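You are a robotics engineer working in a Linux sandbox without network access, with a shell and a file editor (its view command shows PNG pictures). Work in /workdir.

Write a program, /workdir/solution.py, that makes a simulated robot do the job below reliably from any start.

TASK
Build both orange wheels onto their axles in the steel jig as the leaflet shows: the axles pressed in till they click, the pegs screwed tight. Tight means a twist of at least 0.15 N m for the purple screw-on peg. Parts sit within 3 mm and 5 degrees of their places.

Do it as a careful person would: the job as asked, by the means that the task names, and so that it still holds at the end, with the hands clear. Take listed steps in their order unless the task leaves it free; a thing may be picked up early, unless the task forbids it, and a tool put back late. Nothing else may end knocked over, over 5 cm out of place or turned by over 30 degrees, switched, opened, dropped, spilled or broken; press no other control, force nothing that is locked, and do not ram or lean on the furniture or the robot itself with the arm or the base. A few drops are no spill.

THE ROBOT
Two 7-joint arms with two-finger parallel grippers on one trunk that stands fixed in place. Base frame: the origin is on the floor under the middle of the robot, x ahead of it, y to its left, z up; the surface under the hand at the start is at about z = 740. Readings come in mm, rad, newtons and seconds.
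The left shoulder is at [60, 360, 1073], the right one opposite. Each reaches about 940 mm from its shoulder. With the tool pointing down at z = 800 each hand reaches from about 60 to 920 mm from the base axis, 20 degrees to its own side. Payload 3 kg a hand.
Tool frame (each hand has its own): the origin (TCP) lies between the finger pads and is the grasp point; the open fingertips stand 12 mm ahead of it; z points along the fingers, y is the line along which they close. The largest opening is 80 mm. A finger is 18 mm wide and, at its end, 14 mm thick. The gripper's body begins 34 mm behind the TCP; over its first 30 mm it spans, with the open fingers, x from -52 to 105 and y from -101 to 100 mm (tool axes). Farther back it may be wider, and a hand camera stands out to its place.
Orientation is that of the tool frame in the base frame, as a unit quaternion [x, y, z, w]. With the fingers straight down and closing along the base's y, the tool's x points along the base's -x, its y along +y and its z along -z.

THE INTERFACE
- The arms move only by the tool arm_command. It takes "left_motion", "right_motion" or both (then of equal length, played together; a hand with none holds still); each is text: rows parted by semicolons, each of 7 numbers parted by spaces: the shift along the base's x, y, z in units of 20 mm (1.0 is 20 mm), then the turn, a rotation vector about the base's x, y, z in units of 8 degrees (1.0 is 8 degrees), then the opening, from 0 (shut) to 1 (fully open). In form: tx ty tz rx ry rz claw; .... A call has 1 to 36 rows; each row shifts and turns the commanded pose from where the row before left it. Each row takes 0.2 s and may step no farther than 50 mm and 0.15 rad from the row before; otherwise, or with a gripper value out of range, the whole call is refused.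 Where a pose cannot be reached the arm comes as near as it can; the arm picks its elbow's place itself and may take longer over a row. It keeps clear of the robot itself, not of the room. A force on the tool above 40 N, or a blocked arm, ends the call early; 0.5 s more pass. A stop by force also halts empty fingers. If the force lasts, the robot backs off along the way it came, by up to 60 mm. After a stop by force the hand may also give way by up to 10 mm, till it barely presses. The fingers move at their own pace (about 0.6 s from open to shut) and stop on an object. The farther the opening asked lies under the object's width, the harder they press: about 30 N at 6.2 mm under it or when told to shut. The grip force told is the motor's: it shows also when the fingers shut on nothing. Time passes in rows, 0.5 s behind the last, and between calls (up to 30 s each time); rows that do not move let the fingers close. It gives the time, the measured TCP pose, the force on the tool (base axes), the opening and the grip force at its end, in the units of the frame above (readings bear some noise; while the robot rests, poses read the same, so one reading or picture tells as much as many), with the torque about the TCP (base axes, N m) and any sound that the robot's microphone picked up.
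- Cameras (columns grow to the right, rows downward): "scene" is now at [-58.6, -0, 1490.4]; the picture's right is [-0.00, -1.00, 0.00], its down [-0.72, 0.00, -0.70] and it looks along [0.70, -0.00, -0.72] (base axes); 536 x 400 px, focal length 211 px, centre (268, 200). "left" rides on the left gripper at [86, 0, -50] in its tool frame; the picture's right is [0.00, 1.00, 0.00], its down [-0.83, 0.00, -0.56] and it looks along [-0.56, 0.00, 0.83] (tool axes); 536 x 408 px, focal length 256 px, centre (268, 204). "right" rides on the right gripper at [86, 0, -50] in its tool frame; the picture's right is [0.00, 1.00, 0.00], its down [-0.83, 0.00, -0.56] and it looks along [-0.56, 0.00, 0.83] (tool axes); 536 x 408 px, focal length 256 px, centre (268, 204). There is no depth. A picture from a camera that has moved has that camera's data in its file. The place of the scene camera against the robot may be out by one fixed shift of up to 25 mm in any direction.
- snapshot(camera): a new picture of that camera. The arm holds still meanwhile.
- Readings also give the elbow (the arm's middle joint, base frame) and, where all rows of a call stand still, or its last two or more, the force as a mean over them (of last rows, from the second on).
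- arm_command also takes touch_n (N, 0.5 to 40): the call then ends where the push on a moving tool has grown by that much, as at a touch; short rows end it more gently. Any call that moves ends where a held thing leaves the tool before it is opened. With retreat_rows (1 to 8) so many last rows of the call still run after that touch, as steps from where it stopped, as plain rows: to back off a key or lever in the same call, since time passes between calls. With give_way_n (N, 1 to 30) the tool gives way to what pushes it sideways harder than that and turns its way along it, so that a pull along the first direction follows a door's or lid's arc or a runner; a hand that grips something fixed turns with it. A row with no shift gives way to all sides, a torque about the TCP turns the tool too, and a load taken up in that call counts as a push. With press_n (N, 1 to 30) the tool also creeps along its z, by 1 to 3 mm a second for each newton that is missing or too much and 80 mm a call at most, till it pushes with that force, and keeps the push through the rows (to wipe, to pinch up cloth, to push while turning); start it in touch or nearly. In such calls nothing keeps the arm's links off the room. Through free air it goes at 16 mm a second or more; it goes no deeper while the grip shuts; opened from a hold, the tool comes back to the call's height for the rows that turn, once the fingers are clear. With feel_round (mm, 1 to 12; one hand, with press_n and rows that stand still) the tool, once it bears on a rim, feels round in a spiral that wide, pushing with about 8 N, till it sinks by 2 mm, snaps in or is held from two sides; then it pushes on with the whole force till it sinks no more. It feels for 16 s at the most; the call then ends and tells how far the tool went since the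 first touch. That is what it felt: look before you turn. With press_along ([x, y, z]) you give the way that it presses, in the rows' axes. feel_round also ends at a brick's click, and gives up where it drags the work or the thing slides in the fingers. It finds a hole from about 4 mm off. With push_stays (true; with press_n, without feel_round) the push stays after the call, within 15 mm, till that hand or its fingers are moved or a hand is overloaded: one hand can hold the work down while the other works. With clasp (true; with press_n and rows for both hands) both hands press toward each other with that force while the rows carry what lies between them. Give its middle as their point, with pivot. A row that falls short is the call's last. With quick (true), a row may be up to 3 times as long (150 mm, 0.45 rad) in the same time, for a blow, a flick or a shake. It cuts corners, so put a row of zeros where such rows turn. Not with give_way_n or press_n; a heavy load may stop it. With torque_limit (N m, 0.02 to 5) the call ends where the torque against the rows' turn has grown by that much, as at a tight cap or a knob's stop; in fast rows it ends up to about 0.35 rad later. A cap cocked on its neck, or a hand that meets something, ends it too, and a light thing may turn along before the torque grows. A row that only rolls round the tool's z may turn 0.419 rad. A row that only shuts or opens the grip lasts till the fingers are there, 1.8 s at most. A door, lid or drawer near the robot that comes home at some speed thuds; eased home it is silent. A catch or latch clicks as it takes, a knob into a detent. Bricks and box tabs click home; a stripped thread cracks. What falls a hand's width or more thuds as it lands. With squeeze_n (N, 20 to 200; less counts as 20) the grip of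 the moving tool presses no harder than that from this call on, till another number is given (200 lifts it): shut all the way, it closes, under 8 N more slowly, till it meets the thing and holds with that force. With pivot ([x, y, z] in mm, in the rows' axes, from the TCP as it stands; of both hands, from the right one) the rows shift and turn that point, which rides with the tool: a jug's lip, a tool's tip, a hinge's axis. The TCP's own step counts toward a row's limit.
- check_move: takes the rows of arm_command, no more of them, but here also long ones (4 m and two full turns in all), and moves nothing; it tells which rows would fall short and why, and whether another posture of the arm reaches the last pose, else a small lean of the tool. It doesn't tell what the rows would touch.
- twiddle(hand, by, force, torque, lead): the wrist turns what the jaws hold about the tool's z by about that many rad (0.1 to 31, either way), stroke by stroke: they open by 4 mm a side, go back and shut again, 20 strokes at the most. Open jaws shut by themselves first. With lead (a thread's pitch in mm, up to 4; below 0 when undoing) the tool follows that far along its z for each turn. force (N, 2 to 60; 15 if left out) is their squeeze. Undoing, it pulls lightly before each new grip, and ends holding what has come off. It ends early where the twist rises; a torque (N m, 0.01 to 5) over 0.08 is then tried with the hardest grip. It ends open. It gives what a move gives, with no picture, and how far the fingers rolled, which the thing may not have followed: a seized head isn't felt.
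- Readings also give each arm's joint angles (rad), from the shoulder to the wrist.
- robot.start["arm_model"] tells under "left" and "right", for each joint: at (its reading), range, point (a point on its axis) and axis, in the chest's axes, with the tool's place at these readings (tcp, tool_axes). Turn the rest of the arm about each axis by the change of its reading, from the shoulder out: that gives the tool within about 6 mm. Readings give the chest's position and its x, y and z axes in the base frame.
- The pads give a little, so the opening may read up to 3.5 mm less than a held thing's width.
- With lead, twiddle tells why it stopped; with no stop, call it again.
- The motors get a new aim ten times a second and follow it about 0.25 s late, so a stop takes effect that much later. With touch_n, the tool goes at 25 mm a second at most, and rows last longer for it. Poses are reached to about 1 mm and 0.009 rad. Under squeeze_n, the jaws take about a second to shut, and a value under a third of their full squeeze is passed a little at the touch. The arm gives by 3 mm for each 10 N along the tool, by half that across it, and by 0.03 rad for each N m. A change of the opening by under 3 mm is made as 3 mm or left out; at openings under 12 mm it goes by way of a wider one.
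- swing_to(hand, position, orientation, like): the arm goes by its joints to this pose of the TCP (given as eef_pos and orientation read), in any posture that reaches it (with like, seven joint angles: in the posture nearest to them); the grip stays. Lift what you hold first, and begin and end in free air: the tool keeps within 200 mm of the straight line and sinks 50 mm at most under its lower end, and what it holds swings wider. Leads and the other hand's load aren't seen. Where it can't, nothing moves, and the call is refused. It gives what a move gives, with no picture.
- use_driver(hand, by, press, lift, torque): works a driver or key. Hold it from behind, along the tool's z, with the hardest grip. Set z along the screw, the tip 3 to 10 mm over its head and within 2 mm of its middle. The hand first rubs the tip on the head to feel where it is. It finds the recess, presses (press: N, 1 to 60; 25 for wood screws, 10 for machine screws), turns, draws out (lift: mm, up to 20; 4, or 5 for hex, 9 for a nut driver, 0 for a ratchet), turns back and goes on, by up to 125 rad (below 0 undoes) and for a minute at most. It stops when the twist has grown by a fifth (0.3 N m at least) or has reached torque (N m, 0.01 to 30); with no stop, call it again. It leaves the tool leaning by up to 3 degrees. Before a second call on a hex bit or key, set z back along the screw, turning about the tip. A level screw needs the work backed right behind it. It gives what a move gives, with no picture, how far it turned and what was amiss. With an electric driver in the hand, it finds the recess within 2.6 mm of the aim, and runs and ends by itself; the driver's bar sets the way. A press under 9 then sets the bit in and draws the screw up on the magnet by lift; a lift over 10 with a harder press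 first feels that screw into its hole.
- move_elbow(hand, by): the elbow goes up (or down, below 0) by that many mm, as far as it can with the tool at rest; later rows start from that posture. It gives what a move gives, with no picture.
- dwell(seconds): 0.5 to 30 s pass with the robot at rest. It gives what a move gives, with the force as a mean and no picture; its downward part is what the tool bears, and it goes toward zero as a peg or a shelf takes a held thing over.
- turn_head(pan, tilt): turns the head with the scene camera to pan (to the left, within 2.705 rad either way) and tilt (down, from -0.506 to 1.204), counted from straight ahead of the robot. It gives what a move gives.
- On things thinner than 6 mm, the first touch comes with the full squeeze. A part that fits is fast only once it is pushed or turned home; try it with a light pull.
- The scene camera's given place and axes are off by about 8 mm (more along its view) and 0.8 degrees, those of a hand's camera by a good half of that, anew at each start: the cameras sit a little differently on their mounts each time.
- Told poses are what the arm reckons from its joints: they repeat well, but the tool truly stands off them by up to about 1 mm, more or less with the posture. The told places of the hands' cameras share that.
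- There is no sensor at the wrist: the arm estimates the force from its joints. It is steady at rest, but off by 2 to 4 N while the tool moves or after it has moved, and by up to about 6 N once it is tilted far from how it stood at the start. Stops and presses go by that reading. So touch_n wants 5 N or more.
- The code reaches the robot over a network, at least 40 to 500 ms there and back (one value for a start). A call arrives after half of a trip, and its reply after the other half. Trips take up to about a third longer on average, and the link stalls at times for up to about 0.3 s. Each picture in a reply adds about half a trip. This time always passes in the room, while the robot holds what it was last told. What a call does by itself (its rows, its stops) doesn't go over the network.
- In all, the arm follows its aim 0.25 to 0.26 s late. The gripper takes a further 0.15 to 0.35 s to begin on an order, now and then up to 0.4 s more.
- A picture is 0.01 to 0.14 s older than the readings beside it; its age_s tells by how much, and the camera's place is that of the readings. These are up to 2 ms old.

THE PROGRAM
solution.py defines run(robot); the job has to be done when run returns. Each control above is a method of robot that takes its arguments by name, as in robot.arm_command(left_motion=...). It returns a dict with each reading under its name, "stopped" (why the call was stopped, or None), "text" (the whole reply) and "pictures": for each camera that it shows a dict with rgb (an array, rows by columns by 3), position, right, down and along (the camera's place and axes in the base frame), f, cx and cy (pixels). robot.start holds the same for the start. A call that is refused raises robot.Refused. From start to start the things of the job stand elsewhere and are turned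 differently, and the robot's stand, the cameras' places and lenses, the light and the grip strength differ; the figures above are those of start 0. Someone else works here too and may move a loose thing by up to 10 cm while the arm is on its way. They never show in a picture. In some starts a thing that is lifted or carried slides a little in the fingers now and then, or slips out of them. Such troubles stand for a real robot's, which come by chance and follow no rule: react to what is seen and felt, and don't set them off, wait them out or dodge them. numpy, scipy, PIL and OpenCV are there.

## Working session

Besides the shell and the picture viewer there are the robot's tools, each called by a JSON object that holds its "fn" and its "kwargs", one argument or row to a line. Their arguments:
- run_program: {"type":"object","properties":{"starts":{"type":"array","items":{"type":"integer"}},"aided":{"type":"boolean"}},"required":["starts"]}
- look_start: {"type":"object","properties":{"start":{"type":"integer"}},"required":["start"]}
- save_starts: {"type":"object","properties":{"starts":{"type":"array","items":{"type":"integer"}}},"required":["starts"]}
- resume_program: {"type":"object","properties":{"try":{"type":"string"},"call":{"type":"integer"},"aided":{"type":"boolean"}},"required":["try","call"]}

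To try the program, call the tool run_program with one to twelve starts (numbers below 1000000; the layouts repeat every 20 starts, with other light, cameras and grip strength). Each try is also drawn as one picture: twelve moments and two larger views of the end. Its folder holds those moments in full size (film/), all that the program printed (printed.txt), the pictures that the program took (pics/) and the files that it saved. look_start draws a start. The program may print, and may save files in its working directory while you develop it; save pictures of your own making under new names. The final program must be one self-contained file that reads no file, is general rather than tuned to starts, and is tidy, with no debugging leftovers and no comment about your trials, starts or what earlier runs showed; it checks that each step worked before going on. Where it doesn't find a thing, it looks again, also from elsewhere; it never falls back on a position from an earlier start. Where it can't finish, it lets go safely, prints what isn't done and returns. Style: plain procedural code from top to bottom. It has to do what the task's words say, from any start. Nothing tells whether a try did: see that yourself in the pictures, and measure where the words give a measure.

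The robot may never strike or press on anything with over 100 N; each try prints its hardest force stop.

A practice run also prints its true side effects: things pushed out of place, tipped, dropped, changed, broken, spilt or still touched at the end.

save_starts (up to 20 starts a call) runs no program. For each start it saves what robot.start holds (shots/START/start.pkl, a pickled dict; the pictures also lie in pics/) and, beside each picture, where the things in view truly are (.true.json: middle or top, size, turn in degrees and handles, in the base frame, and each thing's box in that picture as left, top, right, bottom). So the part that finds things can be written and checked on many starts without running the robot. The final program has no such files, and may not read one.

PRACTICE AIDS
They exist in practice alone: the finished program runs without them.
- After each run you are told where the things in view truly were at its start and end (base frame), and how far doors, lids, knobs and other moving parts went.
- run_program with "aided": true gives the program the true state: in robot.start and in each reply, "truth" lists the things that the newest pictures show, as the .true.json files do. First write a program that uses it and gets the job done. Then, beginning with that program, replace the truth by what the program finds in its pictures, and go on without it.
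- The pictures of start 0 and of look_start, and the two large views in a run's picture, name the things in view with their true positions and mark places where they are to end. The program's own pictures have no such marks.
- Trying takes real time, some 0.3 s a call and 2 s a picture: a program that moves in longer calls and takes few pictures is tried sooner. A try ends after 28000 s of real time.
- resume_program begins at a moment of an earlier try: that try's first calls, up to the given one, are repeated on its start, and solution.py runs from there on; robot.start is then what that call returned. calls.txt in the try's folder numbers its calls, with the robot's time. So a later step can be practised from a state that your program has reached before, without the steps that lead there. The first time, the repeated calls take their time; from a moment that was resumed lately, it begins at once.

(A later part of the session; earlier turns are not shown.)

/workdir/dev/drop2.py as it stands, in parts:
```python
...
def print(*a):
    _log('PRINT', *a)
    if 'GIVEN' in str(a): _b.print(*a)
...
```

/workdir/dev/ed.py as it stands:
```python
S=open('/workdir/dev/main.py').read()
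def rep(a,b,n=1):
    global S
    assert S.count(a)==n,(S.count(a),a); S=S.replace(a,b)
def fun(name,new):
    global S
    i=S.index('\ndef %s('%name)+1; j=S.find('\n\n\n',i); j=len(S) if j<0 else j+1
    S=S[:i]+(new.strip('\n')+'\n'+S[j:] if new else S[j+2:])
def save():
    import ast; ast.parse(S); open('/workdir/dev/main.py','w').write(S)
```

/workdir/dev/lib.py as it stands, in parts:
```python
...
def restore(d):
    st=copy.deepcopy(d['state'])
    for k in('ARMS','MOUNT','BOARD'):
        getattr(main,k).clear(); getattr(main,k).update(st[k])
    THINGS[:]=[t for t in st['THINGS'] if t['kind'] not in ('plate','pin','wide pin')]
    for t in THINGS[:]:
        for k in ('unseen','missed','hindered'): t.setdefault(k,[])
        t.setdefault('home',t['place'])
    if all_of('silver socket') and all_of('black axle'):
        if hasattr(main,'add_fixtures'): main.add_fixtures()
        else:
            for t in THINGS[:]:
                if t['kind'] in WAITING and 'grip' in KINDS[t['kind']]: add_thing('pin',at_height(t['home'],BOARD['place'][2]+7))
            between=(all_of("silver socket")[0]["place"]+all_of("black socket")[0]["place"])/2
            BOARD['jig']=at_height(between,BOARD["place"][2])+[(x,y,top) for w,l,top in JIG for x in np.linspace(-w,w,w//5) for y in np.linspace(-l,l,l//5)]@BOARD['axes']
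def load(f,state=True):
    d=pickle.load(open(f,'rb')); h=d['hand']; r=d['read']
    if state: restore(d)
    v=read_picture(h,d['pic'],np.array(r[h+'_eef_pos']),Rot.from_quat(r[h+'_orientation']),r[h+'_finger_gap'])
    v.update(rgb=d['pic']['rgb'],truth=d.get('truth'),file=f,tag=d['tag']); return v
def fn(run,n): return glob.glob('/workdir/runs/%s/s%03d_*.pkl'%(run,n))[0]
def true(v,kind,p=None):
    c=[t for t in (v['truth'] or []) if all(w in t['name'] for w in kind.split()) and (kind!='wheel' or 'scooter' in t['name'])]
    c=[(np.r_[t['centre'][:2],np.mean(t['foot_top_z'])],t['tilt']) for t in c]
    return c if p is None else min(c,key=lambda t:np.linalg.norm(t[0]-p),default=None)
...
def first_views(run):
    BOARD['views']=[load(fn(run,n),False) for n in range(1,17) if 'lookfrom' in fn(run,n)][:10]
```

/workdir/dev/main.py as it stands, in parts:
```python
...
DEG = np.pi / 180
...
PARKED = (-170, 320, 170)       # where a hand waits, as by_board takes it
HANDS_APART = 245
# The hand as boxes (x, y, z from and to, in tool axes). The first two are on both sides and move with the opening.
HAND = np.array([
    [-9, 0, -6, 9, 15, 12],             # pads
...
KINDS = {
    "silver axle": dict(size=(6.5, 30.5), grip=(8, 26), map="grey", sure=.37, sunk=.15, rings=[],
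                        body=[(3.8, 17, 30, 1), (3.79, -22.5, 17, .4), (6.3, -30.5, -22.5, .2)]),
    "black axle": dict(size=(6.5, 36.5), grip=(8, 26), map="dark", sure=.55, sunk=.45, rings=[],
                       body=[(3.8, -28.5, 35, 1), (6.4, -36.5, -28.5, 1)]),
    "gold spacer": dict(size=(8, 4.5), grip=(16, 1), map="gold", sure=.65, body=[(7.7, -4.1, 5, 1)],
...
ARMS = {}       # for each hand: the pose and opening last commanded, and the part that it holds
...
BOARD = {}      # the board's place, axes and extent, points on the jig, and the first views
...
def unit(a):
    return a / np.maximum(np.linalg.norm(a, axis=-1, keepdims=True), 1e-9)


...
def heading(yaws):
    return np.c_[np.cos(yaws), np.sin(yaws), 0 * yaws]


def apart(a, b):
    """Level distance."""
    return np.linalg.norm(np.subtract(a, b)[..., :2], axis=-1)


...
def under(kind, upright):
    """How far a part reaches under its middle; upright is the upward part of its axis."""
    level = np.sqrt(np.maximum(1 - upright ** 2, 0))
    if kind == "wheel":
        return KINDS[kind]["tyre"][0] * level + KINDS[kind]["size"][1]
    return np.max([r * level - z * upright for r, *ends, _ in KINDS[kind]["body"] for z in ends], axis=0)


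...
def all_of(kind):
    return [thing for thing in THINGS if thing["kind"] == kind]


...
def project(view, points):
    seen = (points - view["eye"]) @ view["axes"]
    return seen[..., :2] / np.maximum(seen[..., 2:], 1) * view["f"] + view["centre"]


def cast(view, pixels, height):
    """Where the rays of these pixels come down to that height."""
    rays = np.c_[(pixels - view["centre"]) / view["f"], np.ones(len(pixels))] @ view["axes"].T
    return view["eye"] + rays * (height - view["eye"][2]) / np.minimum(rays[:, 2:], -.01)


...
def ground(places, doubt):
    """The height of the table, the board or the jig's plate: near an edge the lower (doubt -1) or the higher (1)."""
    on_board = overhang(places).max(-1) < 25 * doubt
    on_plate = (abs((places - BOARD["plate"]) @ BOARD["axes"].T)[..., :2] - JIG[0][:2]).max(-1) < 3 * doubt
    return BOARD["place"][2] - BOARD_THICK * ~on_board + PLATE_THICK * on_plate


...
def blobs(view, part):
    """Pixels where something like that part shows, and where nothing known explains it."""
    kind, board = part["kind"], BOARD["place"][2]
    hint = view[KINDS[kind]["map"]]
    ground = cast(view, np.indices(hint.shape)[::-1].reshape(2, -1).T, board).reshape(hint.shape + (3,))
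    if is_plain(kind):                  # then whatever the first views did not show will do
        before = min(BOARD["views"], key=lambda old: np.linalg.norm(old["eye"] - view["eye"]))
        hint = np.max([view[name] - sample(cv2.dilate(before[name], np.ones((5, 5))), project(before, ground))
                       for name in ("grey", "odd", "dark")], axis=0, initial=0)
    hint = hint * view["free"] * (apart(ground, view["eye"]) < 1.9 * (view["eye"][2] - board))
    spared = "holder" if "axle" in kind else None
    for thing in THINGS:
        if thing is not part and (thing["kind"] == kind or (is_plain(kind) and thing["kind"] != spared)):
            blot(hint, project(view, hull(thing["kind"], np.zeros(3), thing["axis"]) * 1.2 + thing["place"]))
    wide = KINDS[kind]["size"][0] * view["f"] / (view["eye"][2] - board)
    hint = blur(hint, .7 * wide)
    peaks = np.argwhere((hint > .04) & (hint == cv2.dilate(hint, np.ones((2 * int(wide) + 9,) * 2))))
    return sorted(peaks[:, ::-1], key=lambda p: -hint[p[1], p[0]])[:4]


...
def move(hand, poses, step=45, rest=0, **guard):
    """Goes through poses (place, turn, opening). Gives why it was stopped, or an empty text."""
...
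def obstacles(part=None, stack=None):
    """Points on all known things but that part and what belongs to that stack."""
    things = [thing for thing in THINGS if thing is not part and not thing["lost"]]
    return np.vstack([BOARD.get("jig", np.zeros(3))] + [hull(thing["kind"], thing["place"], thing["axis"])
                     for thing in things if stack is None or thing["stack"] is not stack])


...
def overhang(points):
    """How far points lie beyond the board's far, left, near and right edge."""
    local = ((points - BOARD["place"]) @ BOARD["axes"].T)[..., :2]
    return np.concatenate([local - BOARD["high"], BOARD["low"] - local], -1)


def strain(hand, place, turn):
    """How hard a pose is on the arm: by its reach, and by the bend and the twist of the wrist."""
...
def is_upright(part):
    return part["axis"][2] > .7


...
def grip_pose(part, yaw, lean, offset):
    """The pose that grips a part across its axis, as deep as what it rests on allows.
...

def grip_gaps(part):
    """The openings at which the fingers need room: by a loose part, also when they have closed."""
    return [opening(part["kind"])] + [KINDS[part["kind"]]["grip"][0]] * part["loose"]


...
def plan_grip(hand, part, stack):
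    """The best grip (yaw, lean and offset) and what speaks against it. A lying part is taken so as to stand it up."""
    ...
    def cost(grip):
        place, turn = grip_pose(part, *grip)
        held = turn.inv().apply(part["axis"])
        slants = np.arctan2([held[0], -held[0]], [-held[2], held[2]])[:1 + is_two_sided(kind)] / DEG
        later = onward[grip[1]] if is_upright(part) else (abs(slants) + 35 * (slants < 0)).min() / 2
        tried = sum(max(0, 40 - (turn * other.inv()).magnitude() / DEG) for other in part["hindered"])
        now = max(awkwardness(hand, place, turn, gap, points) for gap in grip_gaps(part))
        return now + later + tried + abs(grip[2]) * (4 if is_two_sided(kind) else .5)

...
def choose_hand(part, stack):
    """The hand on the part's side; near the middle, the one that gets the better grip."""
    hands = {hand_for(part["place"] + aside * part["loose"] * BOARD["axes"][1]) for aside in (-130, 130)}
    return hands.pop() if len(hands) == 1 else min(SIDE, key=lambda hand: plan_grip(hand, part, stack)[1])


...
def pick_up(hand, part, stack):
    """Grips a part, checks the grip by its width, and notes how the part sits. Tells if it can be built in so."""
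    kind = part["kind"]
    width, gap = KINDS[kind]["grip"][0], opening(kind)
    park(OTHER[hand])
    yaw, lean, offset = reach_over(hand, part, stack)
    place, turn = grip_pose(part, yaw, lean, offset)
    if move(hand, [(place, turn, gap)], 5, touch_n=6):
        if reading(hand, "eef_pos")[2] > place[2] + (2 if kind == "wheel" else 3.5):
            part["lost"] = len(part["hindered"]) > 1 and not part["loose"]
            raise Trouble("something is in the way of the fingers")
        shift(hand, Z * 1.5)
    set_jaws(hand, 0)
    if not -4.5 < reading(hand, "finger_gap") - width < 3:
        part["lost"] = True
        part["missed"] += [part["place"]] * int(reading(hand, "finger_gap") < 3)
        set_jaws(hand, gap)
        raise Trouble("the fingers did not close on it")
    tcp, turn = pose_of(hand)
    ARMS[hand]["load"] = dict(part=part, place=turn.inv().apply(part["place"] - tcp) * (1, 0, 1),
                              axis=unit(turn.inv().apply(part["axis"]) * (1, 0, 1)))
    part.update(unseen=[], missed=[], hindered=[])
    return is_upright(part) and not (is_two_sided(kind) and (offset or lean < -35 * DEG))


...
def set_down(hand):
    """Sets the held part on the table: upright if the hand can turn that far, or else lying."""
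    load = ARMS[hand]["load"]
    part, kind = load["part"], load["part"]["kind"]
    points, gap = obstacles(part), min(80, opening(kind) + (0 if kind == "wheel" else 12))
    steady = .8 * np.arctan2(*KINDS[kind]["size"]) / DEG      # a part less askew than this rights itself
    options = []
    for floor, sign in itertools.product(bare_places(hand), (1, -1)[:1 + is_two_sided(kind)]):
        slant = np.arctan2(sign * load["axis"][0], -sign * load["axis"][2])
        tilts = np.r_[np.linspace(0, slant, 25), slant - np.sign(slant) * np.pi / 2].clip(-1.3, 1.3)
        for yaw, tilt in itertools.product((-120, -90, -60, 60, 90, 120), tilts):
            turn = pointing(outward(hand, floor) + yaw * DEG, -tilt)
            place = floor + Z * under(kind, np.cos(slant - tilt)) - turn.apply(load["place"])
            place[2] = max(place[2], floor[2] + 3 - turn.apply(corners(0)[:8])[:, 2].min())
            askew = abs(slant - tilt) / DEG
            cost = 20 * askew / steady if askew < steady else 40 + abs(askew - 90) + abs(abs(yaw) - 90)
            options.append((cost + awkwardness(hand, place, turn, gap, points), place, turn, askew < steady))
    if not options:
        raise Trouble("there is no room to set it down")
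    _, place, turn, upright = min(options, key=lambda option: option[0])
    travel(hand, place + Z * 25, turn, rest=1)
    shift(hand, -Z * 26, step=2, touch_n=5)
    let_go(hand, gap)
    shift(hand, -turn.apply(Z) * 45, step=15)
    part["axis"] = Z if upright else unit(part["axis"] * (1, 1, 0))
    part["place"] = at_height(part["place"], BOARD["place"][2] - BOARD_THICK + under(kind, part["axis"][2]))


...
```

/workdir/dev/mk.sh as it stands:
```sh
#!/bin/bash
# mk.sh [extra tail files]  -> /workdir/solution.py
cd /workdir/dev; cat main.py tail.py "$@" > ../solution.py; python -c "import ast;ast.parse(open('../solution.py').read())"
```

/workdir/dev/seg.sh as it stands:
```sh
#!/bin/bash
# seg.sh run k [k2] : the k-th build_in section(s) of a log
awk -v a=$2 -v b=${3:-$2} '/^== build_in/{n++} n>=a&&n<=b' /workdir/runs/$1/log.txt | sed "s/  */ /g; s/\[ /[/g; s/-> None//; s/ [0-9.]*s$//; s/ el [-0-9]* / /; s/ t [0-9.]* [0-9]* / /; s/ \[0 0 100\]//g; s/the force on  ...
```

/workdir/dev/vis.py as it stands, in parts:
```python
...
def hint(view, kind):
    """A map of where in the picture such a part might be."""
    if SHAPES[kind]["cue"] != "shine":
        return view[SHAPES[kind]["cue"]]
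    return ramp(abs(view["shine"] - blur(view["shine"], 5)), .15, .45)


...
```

```bash
cd /workdir/dev && W=200 ./seg.sh 025_start187 13 | sed -n 8,14p; W=200 ./seg.sh 025_start189 13 | sed -n 8,14p; echo; W=200 ./seg.sh 025_start182 11 | grep -v "^[0-9]* [lr] \[" | sed -n 5,45p; python - <<'E'
from lib import *
for n in range(51,75):
    v=load(fn('025_start182',n)); print(n,[(t[0].tolist(),t[1]) for t in true(v,'bearing') if t[0][2]<790 and t[0][1]>-150],end='; ')
E
```

```text
 # pick_up (right <gold spacer [696. -159. 763.7]> <silver [666.7 105.8]>) -> True [-0.3 -0. 4.3] 0.1 deg
PRINT FORCED gold spacer 0.86/-15
238 r [671.5 68.9 856.6] e [0.8 0.4 0.6] F [-1.1, -0.3, -0.2] g 15.0 foot [672.7 71.1 848.2] heard=pop
239 r [668.1 94.8 866.2] e [0.3 -0.1 0.2] F [0.4, -1.3, 0.9] g 19.9 
PRINT The gold spacer for the silver axle: dropped.
== seek (<gold spacer [670.7 68.5 856. ]>)
240 r [621.3 -281.4 922. ] e [-0.8 0.7 0.8] F [1.2, -0.2, -0.2] g 19.9 
 # pick_up (right <gold spacer [745.6 -208.8 763.8]> <silver [716.3 55.2]>) -> True [0.3 0. 3.5] -0.1 deg
PRINT FORCED gold spacer 0.89/0
276 r [718.5 26.8 855.2] e [-0.8 0.3 -0.1] F [0.6, -2.3, -0.9] g 15.2 foot [718.7 26.5 847.2] heard=pop
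277 r [715.3 53.1 865.7] e [-1.1 0.3 0.4] F [-0.6, -1.0, -0.7] g 20.0 
PRINT The gold spacer for the silver axle: dropped.
== seek (<gold spacer [719.3 26.5 855.3]>)
278 r [674.4 -333.7 921.3] e [0.1 0.7 0. ] F [-0.6, -2.6, -0.5] g 20.0 

 # pick_up (left <bearing [570.5 231.6 762.8]> <silver [615.7 107. ]>) -> True [0.6 0. 4.8] -0.1 deg
PRINT FORCED bearing 0.59/15
PRINT The bearing for the silver axle: dropped.
== seek (<bearing [597.4 157.9 855.6]>)
 # find_loose ((v51) <bearing [597.4 157.9 855.6]>) -> ([597.4 157.9 855.6] [0. 0. 1.] 0)
 # find_loose ((v51 v52) <bearing [597.4 157.9 855.6]>) -> ([597.4 157.9 855.6] [0. 0. 1.] 0)
 # find_loose ((v51 v52 v53) <bearing [597.4 157.9 855.6]>) -> ([597.4 157.9 855.6] [0. 0. 1.] 0)
 # find_loose ((v52 v53 v54) <bearing [597.4 157.9 855.6]>) -> ([597.4 157.9 855.6] [0. 0. 1.] 0)
 # find_loose ((v53 v54 v55) <bearing [597.4 157.9 855.6]>) -> ([597.4 157.9 855.6] [0. 0. 1.] 0)
 # find_loose ((v54 v55 v56) <bearing [597.4 157.9 855.6]>) -> ([597.4 157.9 855.6] [0. 0. 1.] 0)
 # find_loose ((v55 v56 v57) <bearing [597.4 157.9 855.6]>) -> ([597.4 157.9 855.6] [0. 0. 1.] 0)
 # find_loose ((v56 v57 v58) <bearing [597.4 157.9 855.6]>) -> ([597.4 157.9 855.6] [0. 0. 1.] 0)
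 # find_loose ((v57 v58 v59) <bearing [597.4 157.9 855.6]>) -> ([597.4 157.9 855.6] [0. 0. 1.] 0)
 # find_loose ((v58 v59 v60) <bearing [597.4 157.9 855.6]>) -> ([597.4 157.9 855.6] [0. 0. 1.] 0)
 # find_loose ((v59 v60 v61) <bearing [597.4 157.9 855.6]>) -> ([597.4 157.9 855.6] [0. 0. 1.] 0)
 # find_loose ((v60 v61 v62) <bearing [597.4 157.9 855.6]>) -> ([597.4 157.9 855.6] [0. 0. 1.] 0)
 # find_loose ((v61 v62 v63) <bearing [597.4 157.9 855.6]>) -> ([597.4 157.9 855.6] [0. 0. 1.] 0)
 # find_loose ((v62 v63 v64) <bearing [597.4 157.9 855.6]>) -> ([597.4 157.9 855.6] [0. 0. 1.] 0)
 # find_loose ((v63 v64 v65) <bearing [597.4 157.9 855.6]>) -> ([597.4 157.9 855.6] [0. 0. 1.] 0)
 # find_loose ((v64 v65 v66) <bearing [597.4 157.9 855.6]>) -> ([597.4 157.9 855.6] [0. 0. 1.] 0)
 # find_loose ((v65 v66 v67) <bearing [597.4 157.9 855.6]>) -> ([597.4 157.9 855.6] [0. 0. 1.] 0)
 # find_loose ((v66 v67 v68) <bearing [597.4 157.9 855.6]>) -> ([597.4 157.9 855.6] [0. 0. 1.] 0)
 # find_loose ((v67 v68 v69) <bearing [597.4 157.9 855.6]>) -> ([597.4 157.9 855.6] [0. 0. 1.] 0)
 # find_loose ((v68 v69 v70) <bearing [597.4 157.9 855.6]>) -> ([597.4 157.9 855.6] [0. 0. 1.] 0)
 # find_loose ((v69 v70 v71) <bearing [597.4 157.9 855.6]>) -> ([597.4 157.9 855.6] [0. 0. 1.] 0)
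 # find_loose ((v70 v71 v72) <bearing [597.4 157.9 855.6]>) -> ([597.4 157.9 855.6] [0. 0. 1.] 0)
 # find_loose ((v71 v72 v73) <bearing [597.4 157.9 855.6]>) -> ([597.4 157.9 855.6] [0. 0. 1.] 0)
 # find_loose ((v72 v73 v74) <bearing [597.4 157.9 855.6]>) -> ([597.4 157.9 855.6] [0. 0. 1.] 0)
PRINT GIVEN UP the bearing is not to be seen
51 []; 52 []; 53 []; 54 [([890.0, 482.0, 751.5], 90)]; 55 [([890.0, 482.0, 751.5], 90)]; 56 [([890.0, 482.0, 751.5], 90)]; 57 []; 58 [([890.0, 482.0, 751.5], 90)]; 59 [([890.0, 482.0, 751.5], 90)]; 60 [([890.0, 482.0, 751.5], 90)]; 61 [([890.0, 482.0, 751.5], 90)]; 62 []; 63 [([890.0, 482.0, 751.5], 90)]; 64 [([890.0, 482.0, 751.5], 90)]; 65 [([890.0, 482.0, 751.5], 90)]; 66 [([890.0, 482.0, 751.5], 90)]; 67 [([890.0, 482.0, 751.5], 90)]; 68 [([890.0, 482.0, 751.5], 90)]; 69 [([890.0, 482.0, 751.5], 90)]; 70 [([890.0, 482.0, 751.5], 90)]; 71 [([890.0, 482.0, 751.5], 90)]; 72 [([890.0, 482.0, 751.5], 90)]; 73 [([890.0, 482.0, 751.5], 90)]; 74 [([890.0, 482.0, 751.5], 90)]; 
```

```bash
cd /workdir/dev && W=210 ./seg.sh 025_start185 14 | sed -n 8,50p
```

```text
299 l [746.9 351.2 768.8] e [0.7 0.1 0.4] F [0.0, -0.3, -0.5] g 15.5 
 # pick_up (left <red spacer [746. 351.1 766.9]> <black [716.1 15.8]>) -> True [0.7 -0. 1.9] 0.1 deg
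PRINT FORCED red spacer 0.48/0
300 l [732.8 190.7 869.1] e [0.7 0.5 0.3] F [-0.2, 0.9, -0.1] g 15.5 foot [732.1 190.7 859.7] 
301 l [729.2 156.5 879.6] e [0. -0.1 0.8] F [0.5, 0.8, -0.3] g 20.5 
PRINT The red spacer for the black axle: dropped.
== seek (<red spacer [732.1 190.2 868.8]>)
302 l [754.9 146.7 901.9] e [0.3 0.4 0.5] F [0.6, -0.5, -0.3] g 79.5 
 # find_loose ((v78) <red spacer [732.1 190.2 868.8]>) -> ([756.8 175.7 761.1] [0.7 0.5 0.4] 0.44)
304 l [744.1 336.3 886.5] e [0.5 0.1 0.1] F [-0.3, -0.4, 0.9] g 79.5 
 # find_loose ((v78 v79) <red spacer [732.1 190.2 868.8]>) -> ([741.6 170.1 771. ] [0. 0. 1.] 0.53)
306 l [673.5 406. 921.5] e [0.3 0.2 0.1] F [0.2, -0.5, 0.1] g 79.5 
307 r [755.7 25.9 901.4] e [0.4 -0.4 -0. ] F [2.2, -0.7, -1.6] g 79.8 
 # find_loose ((v78 v79 v80) <red spacer [732.1 190.2 868.8]>) -> ([741.4 170.4 771.1] [0. 0. 1.] 0.44)
309 r [677.6 -234.3 921.9] e [0.9 -0.1 0.5] F [1.1, -0.8, -1.6] g 79.8 
310 l [694. 355.8 941.4] e [0.6 -0.1 -0. ] F [-0.5, 0.4, 1.0] g 79.5 
 # find_loose ((v79 v80 v81) <red spacer [732.1 190.2 868.8]>) -> ([732.1 190.2 868.8] [0. 0. 1.] 0)
312 l [753.4 386.7 891.5] e [0.1 0.4 0.1] F [0.5, -0.6, 0.3] g 79.5 
 # find_loose ((v80 v81 v82) <red spacer [732.1 190.2 868.8]>) -> ([732.1 190.2 868.8] [0. 0. 1.] 0)
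314 l [573.4 315.7 991.7] e [-0.3 0.4 0.3] F [1.3, 0.6, -1.9] g 79.5 
 # find_loose ((v81 v82 v83) <red spacer [732.1 190.2 868.8]>) -> ([732.1 190.2 868.8] [0. 0. 1.] 0)
316 l [824. 236.9 951.6] e [-0.1 0.2 0.2] F [0.0, 0.6, 1.7] g 79.5 
 # find_loose ((v82 v83 v84) <red spacer [732.1 190.2 868.8]>) -> ([732.1 190.2 868.8] [0. 0. 1.] 0)
318 l [694.1 286.2 911.7] e [0.3 0.3 0.3] F [0.2, 0.7, -0.7] g 79.5 
 # find_loose ((v83 v84 v85) <red spacer [732.1 190.2 868.8]>) -> ([740.5 171.3 774.2] [0.7 -0.3 0.6] 0.42)
320 l [714.8 85.9 1011.4] e [-0.1 -0.1 -0. ] F [0.4, 0.9, 0.3] g 79.5 
 # find_loose ((v84 v85 v86) <red spacer [732.1 190.2 868.8]>) -> ([732.1 190.2 868.8] [0. 0. 1.] 0)
322 l [673.1 406.2 921.4] e [-0.1 0.4 -0. ] F [0.2, 0.8, 0.1] g 79.5 
323 r [715.5 85.2 1011.2] e [0.6 -0.8 -0.2] F [0.3, 0.9, -2.4] g 79.8 
 # find_loose ((v85 v86 v87) <red spacer [732.1 190.2 868.8]>) -> ([732.1 190.2 868.8] [0. 0. 1.] 0)
325 r [677.8 -234.8 922.2] e [1.1 -0.6 0.8] F [1.7, 1.9, -1.6] g 79.8 
326 l [584.7 115.9 921.3] e [-0.1 0.6 -0.1] F [0.9, 0.2, -1.2] g 79.5 
 # find_loose ((v86 v87 v88) <red spacer [732.1 190.2 868.8]>) -> ([726.3 166. 795.8] [-0.1 -0.4 0.9] 0.33)
328 l [673. 406.3 921.3] e [-0.2 0.5 -0.1] F [1.0, -0.4, -0.3] g 79.5 
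329 r [586. 55.3 921. ] e [0.9 -0. -0.4] F [0.1, 1.2, -0.3] g 79.8 
 # find_loose ((v87 v88 v89) <red spacer [732.1 190.2 868.8]>) -> ([732.1 190.2 868.8] [0. 0. 1.] 0)
331 r [746.9 -163.8 886.4] e [0.6 -0. -0. ] F [1.4, 0.7, -1.1] g 79.8 
 # find_loose ((v88 v89 v90) <red spacer [732.1 190.2 868.8]>) -> ([732.1 190.2 868.8] [0. 0. 1.] 0)
333 r [677. -234.4 921.3] e [0.3 -0.2 -0.1] F [1.0, 1.4, -0.1] g 79.8 
334 l [813.3 387.1 1051.4] e [0. 0.5 -0. ] F [0.2, 0.3, 1.6] g 79.5 
 # find_loose ((v89 v90 v91) <red spacer [732.1 190.2 868.8]>) -> ([732.1 190.2 868.8] [0. 0. 1.] 0)
336 l [672.8 406.8 921.6] e [-0.4 1. 0.2] F [0.1, -0.3, 1.2] g 79.5 
337 r [576.3 -145.2 991.8] e [0.1 -0.5 0.4] F [0.9, 0.9, -1.6] g 79.8 
```

```bash
cd /workdir/dev && W=210 ./seg.sh 025_start185 14 | grep -n -B7 "does not get there" | grep -v find_loose | sed -n 1,34p; echo; W=200 ./seg.sh 025_start183 12 | grep -E "locate|plan_grip \(r|PRINT|draw_aside|press_n|TOUCH" | head -40
```

```text
70- # seek (<red spacer [732.1 190.2 868.8]>)  <red spacer [1235.2 51.8 747.2] [90 43 1]>
71- # plan_grip (left <red spacer [1235.2 51.8 747.2] [90 43 1]> <black [716.1 15.8]>) -> ((3.58 -0.79 5) 14403.28)
72- # plan_grip (right <red spacer [1235.2 51.8 747.2] [90 43 1]> <black [716.1 15.8]>) -> ((3.58 -0.79 5) 14834.00)
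73-357 r [677. -234.6 921.7] e [0.3 -0.4 0.3] F [1.3, 0.2, -2.2] g 79.8 
74- # plan_grip (left <red spacer [1235.2 51.8 747.2] [90 43 1]> <black [716.1 15.8]>) -> ((3.58 -0.79 5) 14403.28)
75-358 l [914.1 251.7 921.4] e [-316.5 202.1 35.7] F [0.8, 0.7, 1.9] g 69.5 
76-359 l [914.1 251. 921.1] e [-316.5 201.4 35.4] F [0.9, 0.4, 1.2] g 69.5 
77:PRINT The red spacer for the black axle: the arm does not get there.
78- # plan_grip (left <red spacer [1235.2 51.8 747.2] [90 43 1]> <black [716.1 15.8]>) -> ((3.58 -0.79 5) 14443.28)
79- # plan_grip (right <red spacer [1235.2 51.8 747.2] [90 43 1]> <black [716.1 15.8]>) -> ((3.58 -0.79 5) 14874.00)
80- # plan_grip (left <red spacer [1235.2 51.8 747.2] [90 43 1]> <black [716.1 15.8]>) -> ((3.58 -0.79 5) 14443.28)
81-360 l [913.9 251.4 921.4] e [-316.7 201.8 35.7] F [0.9, 0.5, 1.3] g 69.5 
82-361 l [914.3 250.5 921. ] e [-316.3 200.9 35.3] F [0.3, 1.2, 0.8] g 69.5 
83:PRINT The red spacer for the black axle: the arm does not get there.
84- # plan_grip (left <red spacer [1235.2 51.8 747.2] [90 43 1]> <black [716.1 15.8]>) -> ((3.58 -0.79 5) 14483.28)
85- # plan_grip (right <red spacer [1235.2 51.8 747.2] [90 43 1]> <black [716.1 15.8]>) -> ((3.58 -0.79 5) 14914.00)
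86- # plan_grip (left <red spacer [1235.2 51.8 747.2] [90 43 1]> <black [716.1 15.8]>) -> ((3.58 -0.79 5) 14483.28)
87-== draw_aside (left <red spacer [1235.2 51.8 747.2] [90 43 1]>)
88-362 l [915.2 249.6 921.3] e [-316.5 196.9 98.4] F [-0.2, 0.3, 1.5] g 0.0 
89-363 l [915.3 248. 920.9] e [-316.4 195.3 98. ] F [0.7, 1.0, 1.5] g 0.0 
90:PRINT The red spacer for the black axle: the arm does not get there.
--
123- # seek (<red spacer [1235.2 51.8 747.2] [90 43 1]>)  <red spacer [1200.7 31.5 770. ] [-92 -39 0]>
124- # plan_grip (left <red spacer [1200.7 31.5 770. ] [-92 -39 0]> <black [716.1 15.8]>) -> ((-2.74 -0.79 5) 13050.01)
125- # plan_grip (right <red spacer [1200.7 31.5 770. ] [-92 -39 0]> <black [716.1 15.8]>) -> ((-2.74 -0.79 5) 13044.81)
126- # plan_grip (right <red spacer [1200.7 31.5 770. ] [-92 -39 0]> <black [716.1 15.8]>) -> ((-2.74 -0.79 5) 13044.81)
127-395 r [883.7 -171.7 1050.9] e [-312.4 -201.2 142.4] F [1.4, 0.5, -3.5] g 69.8 
128-396 r [883.5 -170.7 1051. ] e [-312.6 -200.2 142.5] F [1.3, 1.5, -2.2] g 69.8 
129:PRINT The red spacer for the black axle: the arm does not get there.
130- # plan_grip (left <red spacer [1200.7 31.5 770. ] [-92 -39 0]> <black [716.1 15.8]>) -> ((-2.74 -0.79 5) 13090.01)
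131- # plan_grip (right <red spacer [1200.7 31.5 770. ] [-92 -39 0]> <black [716.1 15.8]>) -> ((-2.74 -0.79 5) 13084.81)
132- # plan_grip (right <red spacer [1200.7 31.5 770. ] [-92 -39 0]> <black [716.1 15.8]>) -> ((-2.74 -0.79 5) 13084.81)
133-397 r [884.2 -169.4 1050.7] e [-311.9 -198.9 142.2] F [1.5, 0.9, -2.6] g 69.8 
134-398 r [884.1 -169.5 1050.5] e [-312. -199. 142.] F [1.3, 1.7, -1.7] g 69.8 

 # plan_grip (right <bearing [570.8 -159.3 762.8]> <black [615. -34.6]>) -> ((0.64 0.00 0) 5.85)
 # locate ((v55) <bearing [570.8 -159.3 762.8]>) -> True <bearing [570.9 -158.7 762.8]> 1.23 TRUE [571. -159. 763.5] tilt 0
PRINT FORCED bearing 0.46/0
PRINT The bearing for the black axle: dropped.
 # plan_grip (right <bearing [592.2 -109.2 759.1] [-42 -21 88]> <black [615. -34.6]>) -> ((2.01 0.28 -5) 319.65)
 # locate ((v57 v58) <bearing [592.2 -109.2 759.1] [-42 -21 88]>) -> True <bearing [592.1 -108.8 760.2] [-46 -21 86]> 1.32 TRUE [592. -109. 760.] tilt 151
236 r {touch_n: 6} [588.2 -115.6 780. ] e [-0.2 0.4 8.7] F [-1.8, 0.2, 3.3] g 33.9 TOUCH
PRINT The bearing for the black axle: something is in the way of the fingers.
 # plan_grip (right <bearing [592.1 -108.8 760.2] [-46 -21 86]> <black [615. -34.6]>) -> ((3.06 0.35 0) 363.33)
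 # locate ((v60 v61) <bearing [592.1 -108.8 760.2] [-46 -21 86]>) -> True <bearing [592. -108.7 759.6] [-38 -29 88]> 1.34 TRUE [593. -109. 760.] tilt 152
 # plan_grip (right <bearing [592. -108.7 759.6] [-38 -29 88]> <black [615. -34.6]>) -> ((5.15 -0.28 0) 342.59)
 # locate ((v62 v63) <bearing [592. -108.7 759.6] [-38 -29 88]>) -> True <bearing [592.7 -108.9 759.9] [-43 -27 86]> 1.36 TRUE [593. -109. 760.] tilt 152
249 r {touch_n: 10} [590.4 -114.1 793.3] e [3.2 -1.8 5.1] F [-2.1, 1.4, 1.0] g 33.9 TOUCH
PRINT The bearing for the black axle: something is in the way of the hand.
 # plan_grip (right <bearing [592.7 -108.9 759.9] [-43 -27 86]> <black [615. -34.6]>) -> ((3.06 0.35 0) 356.07)
== draw_aside (right <bearing [592.7 -108.9 759.9] [-43 -27 86]>)
252 r {touch_n: 5} [593.9 -109.4 780.9] e [1. 0.3 4.3] F [0.4, -0.2, 1.0] g 0.0 TOUCH
253 r {press_n: 5} [614. -138.5 768.2] e [0.3 -0.2 -12.7] F [0.1, 1.4, 1.7] g 0.0 
 # draw_aside (right <bearing [592.7 -108.9 759.9] [-43 -27 86]>) 
PRINT The bearing for the black axle: it lay where the fingers had no room.
 # plan_grip (right <bearing [589.6 -111.9 758.6] [-30 -26 92]> <black [615. -34.6]>) -> ((2.01 0.21 -5) 150.36)
 # locate ((v65 v66) <bearing [589.6 -111.9 758.6] [-30 -26 92]>) -> True <bearing [588.9 -111.4 759.4] [-30 -28 91]> 1.37 TRUE [589. -112. 759.5] tilt 157
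265 r {touch_n: 6} [587.3 -120.3 777.2] e [0. -1. 7.2] F [-0.1, -0.3, 1.3] g 33.9 TOUCH
PRINT The bearing for the black axle: something is in the way of the fingers.
 # plan_grip (right <bearing [588.9 -111.4 759.4] [-30 -28 91]> <black [615. -34.6]>) -> ((5.15 -0.28 0) 176.74)
 # locate ((v68 v69) <bearing [588.9 -111.4 759.4] [-30 -28 91]>) -> True <bearing [589.3 -111.4 758.9] [-33 -27 90]> 1.35 TRUE [589. -112. 759.5] tilt 157
274 r {touch_n: 6} [584.8 -115. 778.1] e [-0.2 -0.2 7.6] F [-1.2, 2.1, 1.1] g 33.9 TOUCH
PRINT The bearing for the black axle: something is in the way of the fingers.
 # plan_grip (right <bearing [589.3 -111.4 758.9] [-33 -27 90]> <black [615. -34.6]>) -> ((2.01 0.28 0) 253.16)
== draw_aside (right <bearing [589.3 -111.4 758.9] [-33 -27 90]>)
277 r {touch_n: 5} [590.4 -113.6 778.7] e [0.9 -1.4 3.8] F [0.0, -0.5, 2.2] g 0.0 TOUCH
278 r {press_n: 5} [612.2 -138.5 768.5] e [-1.5 1.2 -10.2] F [-0.3, 0.4, 1.5] g 0.0 
 # draw_aside (right <bearing [589.3 -111.4 758.9] [-33 -27 90]>) 
PRINT The bearing for the black axle: it lay where the fingers had no room.
 # plan_grip (right <bearing [587.8 -111.3 758.2] [-26 -25 93]> <black [615. -34.6]>) -> ((2.01 0.21 -5) 100.90)
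 # locate ((v72 v73) <bearing [587.8 -111.3 758.2] [-26 -25 93]>) -> True <bearing [587.6 -111.1 759.2] [-31 -25 92]> 1.36 TRUE [588. -111. 759.] tilt 158
290 r {touch_n: 6} [585.5 -119.3 777. ] e [-0.4 -0.6 7. ] F [-1.1, 0.6, 2.2] g 33.6 TOUCH
PRINT The bearing for the black axle: something is in the way of the fingers.
 # plan_grip (right <bearing [587.6 -111.1 759.2] [-31 -25 92]> <black [615. -34.6]>) -> ((5.15 -0.28 0) 161.65)
 # locate ((v75 v76) <bearing [587.6 -111.1 759.2] [-31 -25 92]>) -> True <bearing [587.7 -111.1 758.8] [-30 -25 92]> 1.34 TRUE [588. -111. 759.] tilt 158
```

```bash
cd /workdir/dev && export OMP_NUM_THREADS=1 OPENBLAS_NUM_THREADS=1; cat > t41.py <<'E'
# offline regrip cycles: how many set-downs till a lying part stands
from lib import *
import sys
rng=np.random.default_rng(int(sys.argv[1]))
def travel(h,p,t,gap=None,rest=2): ARMS[h].update(place=p,turn=t); LAST.append(strain(h,p-25*Z,t))
def shift(h,by,**k): ARMS[h]['place']=ARMS[h]['place']+by
main.travel=travel; main.shift=shift; main.pose_of=lambda h:(ARMS[h]['place'],ARMS[h]['turn']); main.set_jaws=lambda *a:None
for run in sys.argv[2:]:
    load(fn(run,13)); first_views(run)
    for kind in ('black axle','silver axle','peg'):
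        out=[]
        for k in range(7):
            load(fn(run,13),True) if 0 else None
            part=all_of(kind)[0]; old=dict(part); stack=all_of('black socket')[0]['stack']
            while True:
                p=BOARD['place']+np.r_[rng.uniform(-330,40),rng.uniform(-380,380),0]@BOARD['axes']; a=heading(rng.uniform(0,7,1))[0]
                p[2]=ground(p,0)+under(kind,0.)
                if apart(obstacles(part),p).min()>45: break
            part.update(place=p,axis=a,loose=True,hindered=[]); LAST=[]; sl=[]
            for n in range(6):
                if is_upright(part): break
                h=choose_hand(part,stack); g,c=plan_grip(h,part,stack); tcp,t=grip_pose(part,*g); LAST.append(strain(h,tcp,t))
                ARMS[h].update(place=tcp,turn=t,load=dict(part=part,place=t.inv().apply(part['place']-tcp)*(1,0,1),axis=unit(t.inv().apply(part['axis'])*(1,0,1))))
                ax=ARMS[h]['load']['axis']; sl.append(round(np.arctan2(ax[0],-ax[2])/DEG))
                set_down(h)
            out.append('%s s%.0f'%(sl,max(LAST))); part.update(old)
        print(run[-3:],kind[:6],' '.join(out).replace(', ',','),flush=True)
E
(python t41.py 1 024_start200 024_start205 > a.txt &  python t41.py 2 024_start199 024_start193 > b.txt; wait); cat a.txt b.txt
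python - <<'E'
from ed import *
rep('''HANDS_APART = 245
''','''HANDS_APART = 245
TILTS = (-38, 74)       # how many degrees the hand can tilt at the table: camera underneath, camera on top
''')
rep('''def grip_gaps(part):''','''def steadiness(kind):
    """By how many degrees a part may be set down askew and still right itself."""
    return .8 * np.arctan2(*KINDS[kind]["size"]) / DEG


def grip_gaps(part):''')
rep('''        later = onward[grip[1]] if is_upright(part) else (abs(slants) + 35 * (slants < 0)).min() / 2
''','''        topples = abs(slants - slants.clip(*TILTS)) > steadiness(kind) - .5
        later = onward[grip[1]] if is_upright(part) else (abs(slants) / 2 + 17 * (slants < 0) + 100 * topples).min()
''')
rep('''    steady = .8 * np.arctan2(*KINDS[kind]["size"]) / DEG      # a part less askew than this rights itself
    options = []
''','''    steady, options = steadiness(kind), []
''')
rep('''    ground = cast(view, np.indices(hint.shape)[::-1].reshape(2, -1).T, board).reshape(hint.shape + (3,))''','''    places = cast(view, np.indices(hint.shape)[::-1].reshape(2, -1).T, board).reshape(hint.shape + (3,))''')
rep('''project(before, ground))''','''project(before, places))''')
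rep('''    hint = hint * view["free"] * (apart(ground, view["eye"]) < 1.9 * (view["eye"][2] - board))
''','''    hint = hint * view["free"] * (apart(places, view["eye"]) < 1.9 * (view["eye"][2] - board))
    hint *= overhang(places)[..., 0] < 110      # farther back stands the leaflet, with pictures of the parts
''')
rep('''    if move(hand, [(place, turn, gap)], 5, touch_n=6):
        if reading''','''    if move(hand, [(place + Z * up, turn, gap) for up in (4, 2.5, 1.2, 0)], 5, touch_n=6):
        if reading''')
save()
E
(python t41.py 1 024_start200 024_start205 > a.txt &  python t41.py 2 024_start199 024_start193 > b.txt; wait); echo; cat a.txt b.txt
```

```text
200 black  [98,66] s6 [106,66] s7 [86,66] s6 [66] s10 [82] s4 [-58,-51] s6 [-74,66] s6
200 silver [86,66] s10 [90,66] s7 [-74,66] s6 [74] s4 [74] s9 [74] s17 [82,66] s8
200 peg [98] s4 [66] s6 [-74,66] s6 [74] s6 [74] s6 [66] s4 [82] s4
205 black  [122,74] s12 [86,74] s9 [-66,66] s6 [82] s4 [86,74] s6 [74] s5 [74] s6
205 silver [-58,66] s6 [-58,66] s6 [70] s7 [74] s4 [78,74] s6 [129,74] s15 [129,66] s8
205 peg [82] s8 [-58] s6 [74] s4 [70] s4 [135,74] s164 [66] s6 [-58] s6
199 black  [78] s9 [78] s4 [98,66] s15 [-58,-51] s6 [78] s5 [78,74] s12 [66] s4
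199 silver [98,66] s14 [78] s11 [66] s5 [74] s11 [66] s4 [78,74] s6 [78,74] s6
199 peg [86] s4 [98] s25 [98] s4 [66] s7 [-58] s6 [98] s4 [90] s4
193 black  [82] s10 [78] s9 [82] s4 [74] s5 [78] s4 [86,66] s6 [74] s4
193 silver [-58,66] s12 [74] s4 [74] s4 [74] s4 [86,66] s6 [78,74] s6 [66] s6
193 peg [74] s6 [74] s7 [86] s4 [-74,78] s6 [78] s8 [74] s8 [74] s7

200 black  [98,66] s6 [78] s60 [78] s6 [66] s10 [78] s8 [78] s7 [74,74] s35
200 silver [82,66] s10 [82,66] s13 [82,66] s13 [74] s4 [74] s9 [74] s17 [82,66] s8
200 peg [98] s4 [66] s6 [-66,66] s6 [74] s6 [74] s6 [66] s4 [82] s4
205 black  [122,74] s12 [78] s9 [-66,66] s6 [78] s16 [78] s35 [74] s5 [74] s6
205 silver [-58,66] s6 [82,74] s7 [70] s7 [74] s4 [78,74] s6 [129,74] s15 [129,66] s8
205 peg [82] s8 [-58] s6 [74] s4 [70] s4 [135,74] s164 [66] s6 [-58] s6
199 black  [78] s9 [78] s4 [78] s42 [-58,-45] s6 [78] s5 [78,74] s12 [66] s4
199 silver [82,74] s43 [78] s11 [66] s5 [74] s11 [66] s4 [78,74] s6 [78,74] s6
199 peg [86] s4 [98] s25 [98] s4 [66] s7 [-58] s6 [98] s4 [90] s4
193 black  [78] s10 [78] s9 [74] s5 [74] s5 [78] s4 [74] s14 [74] s4
193 silver [-58,66] s12 [74] s4 [74] s4 [74] s4 [74] s13 [78,74] s6 [66] s6
193 peg [74] s6 [74] s7 [86] s4 [-66,74] s14 [78] s8 [74] s8 [74] s7
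```

```bash
cd /workdir/dev && export OMP_NUM_THREADS=1 OPENBLAS_NUM_THREADS=1; (timeout 560 python t41.py 3 025_start180 024_start196 024_start195 024_start206 024_start194 024_start201 025_start189 025_start180 > a.txt &  timeout 560 python t41.py 4 024_start198 024_start197 025_start187 025_start190 025_start185 024_start202 025_start180 024_start206 > b.txt; wait); cat a.txt b.txt | grep -oE "\[[-0-9,]*\] s[0-9]*" | awk -F, '{print NF}' | sort | uniq -c;  cat a.txt b.txt | grep -oE "\[[-0-9]*,[-0-9]*,[-0-9,]*\] s[0-9]*|\[[-0-9,]*\] s([6-9][0-9]|[0-9]{3,})"; python - <<'E'
from lib import *
for n in (32,35):
    load(fn('025_start180',n)); part=all_of('black axle')[0]; part['hindered']=[]; stack=all_of('black socket')[0]['stack']; h='left'
    g,c=plan_grip(h,part,stack); print(np.array(g)/DEG,c)
E
```

```text
    161 1
     86 2
      5 3
[78,74] s61
[78,66] s63
[114,78,74] s12
[82,78,74] s27
[82,78,74] s7
[-45] s554
[114,78,74] s9
[82,78,74] s9
[78] s198
[66] s91
[78,74] s62
[ 245.8   16.  1145.9] 83.52123893255529
[80.2 16.   0. ] 65.98310247863091Traceback (most recent call last):
  File "/workdir/dev/t41.py", line 14, in <module>
    part=all_of(kind)[0]; old=dict(part); stack=all_of('black socket')[0]['stack']
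         ~~~~~~~~~~~~^^^
IndexError: list index out of range
```

```bash
cd /workdir/dev && awk 'length>120' main.py; sed -i 's/^_FIRST, _LAST, _COUNT = .*/_FIRST, _LAST, _COUNT = 1, 3, 3/' drop2.py && ./mk.sh drop2.py
```

```text
(no output)
```

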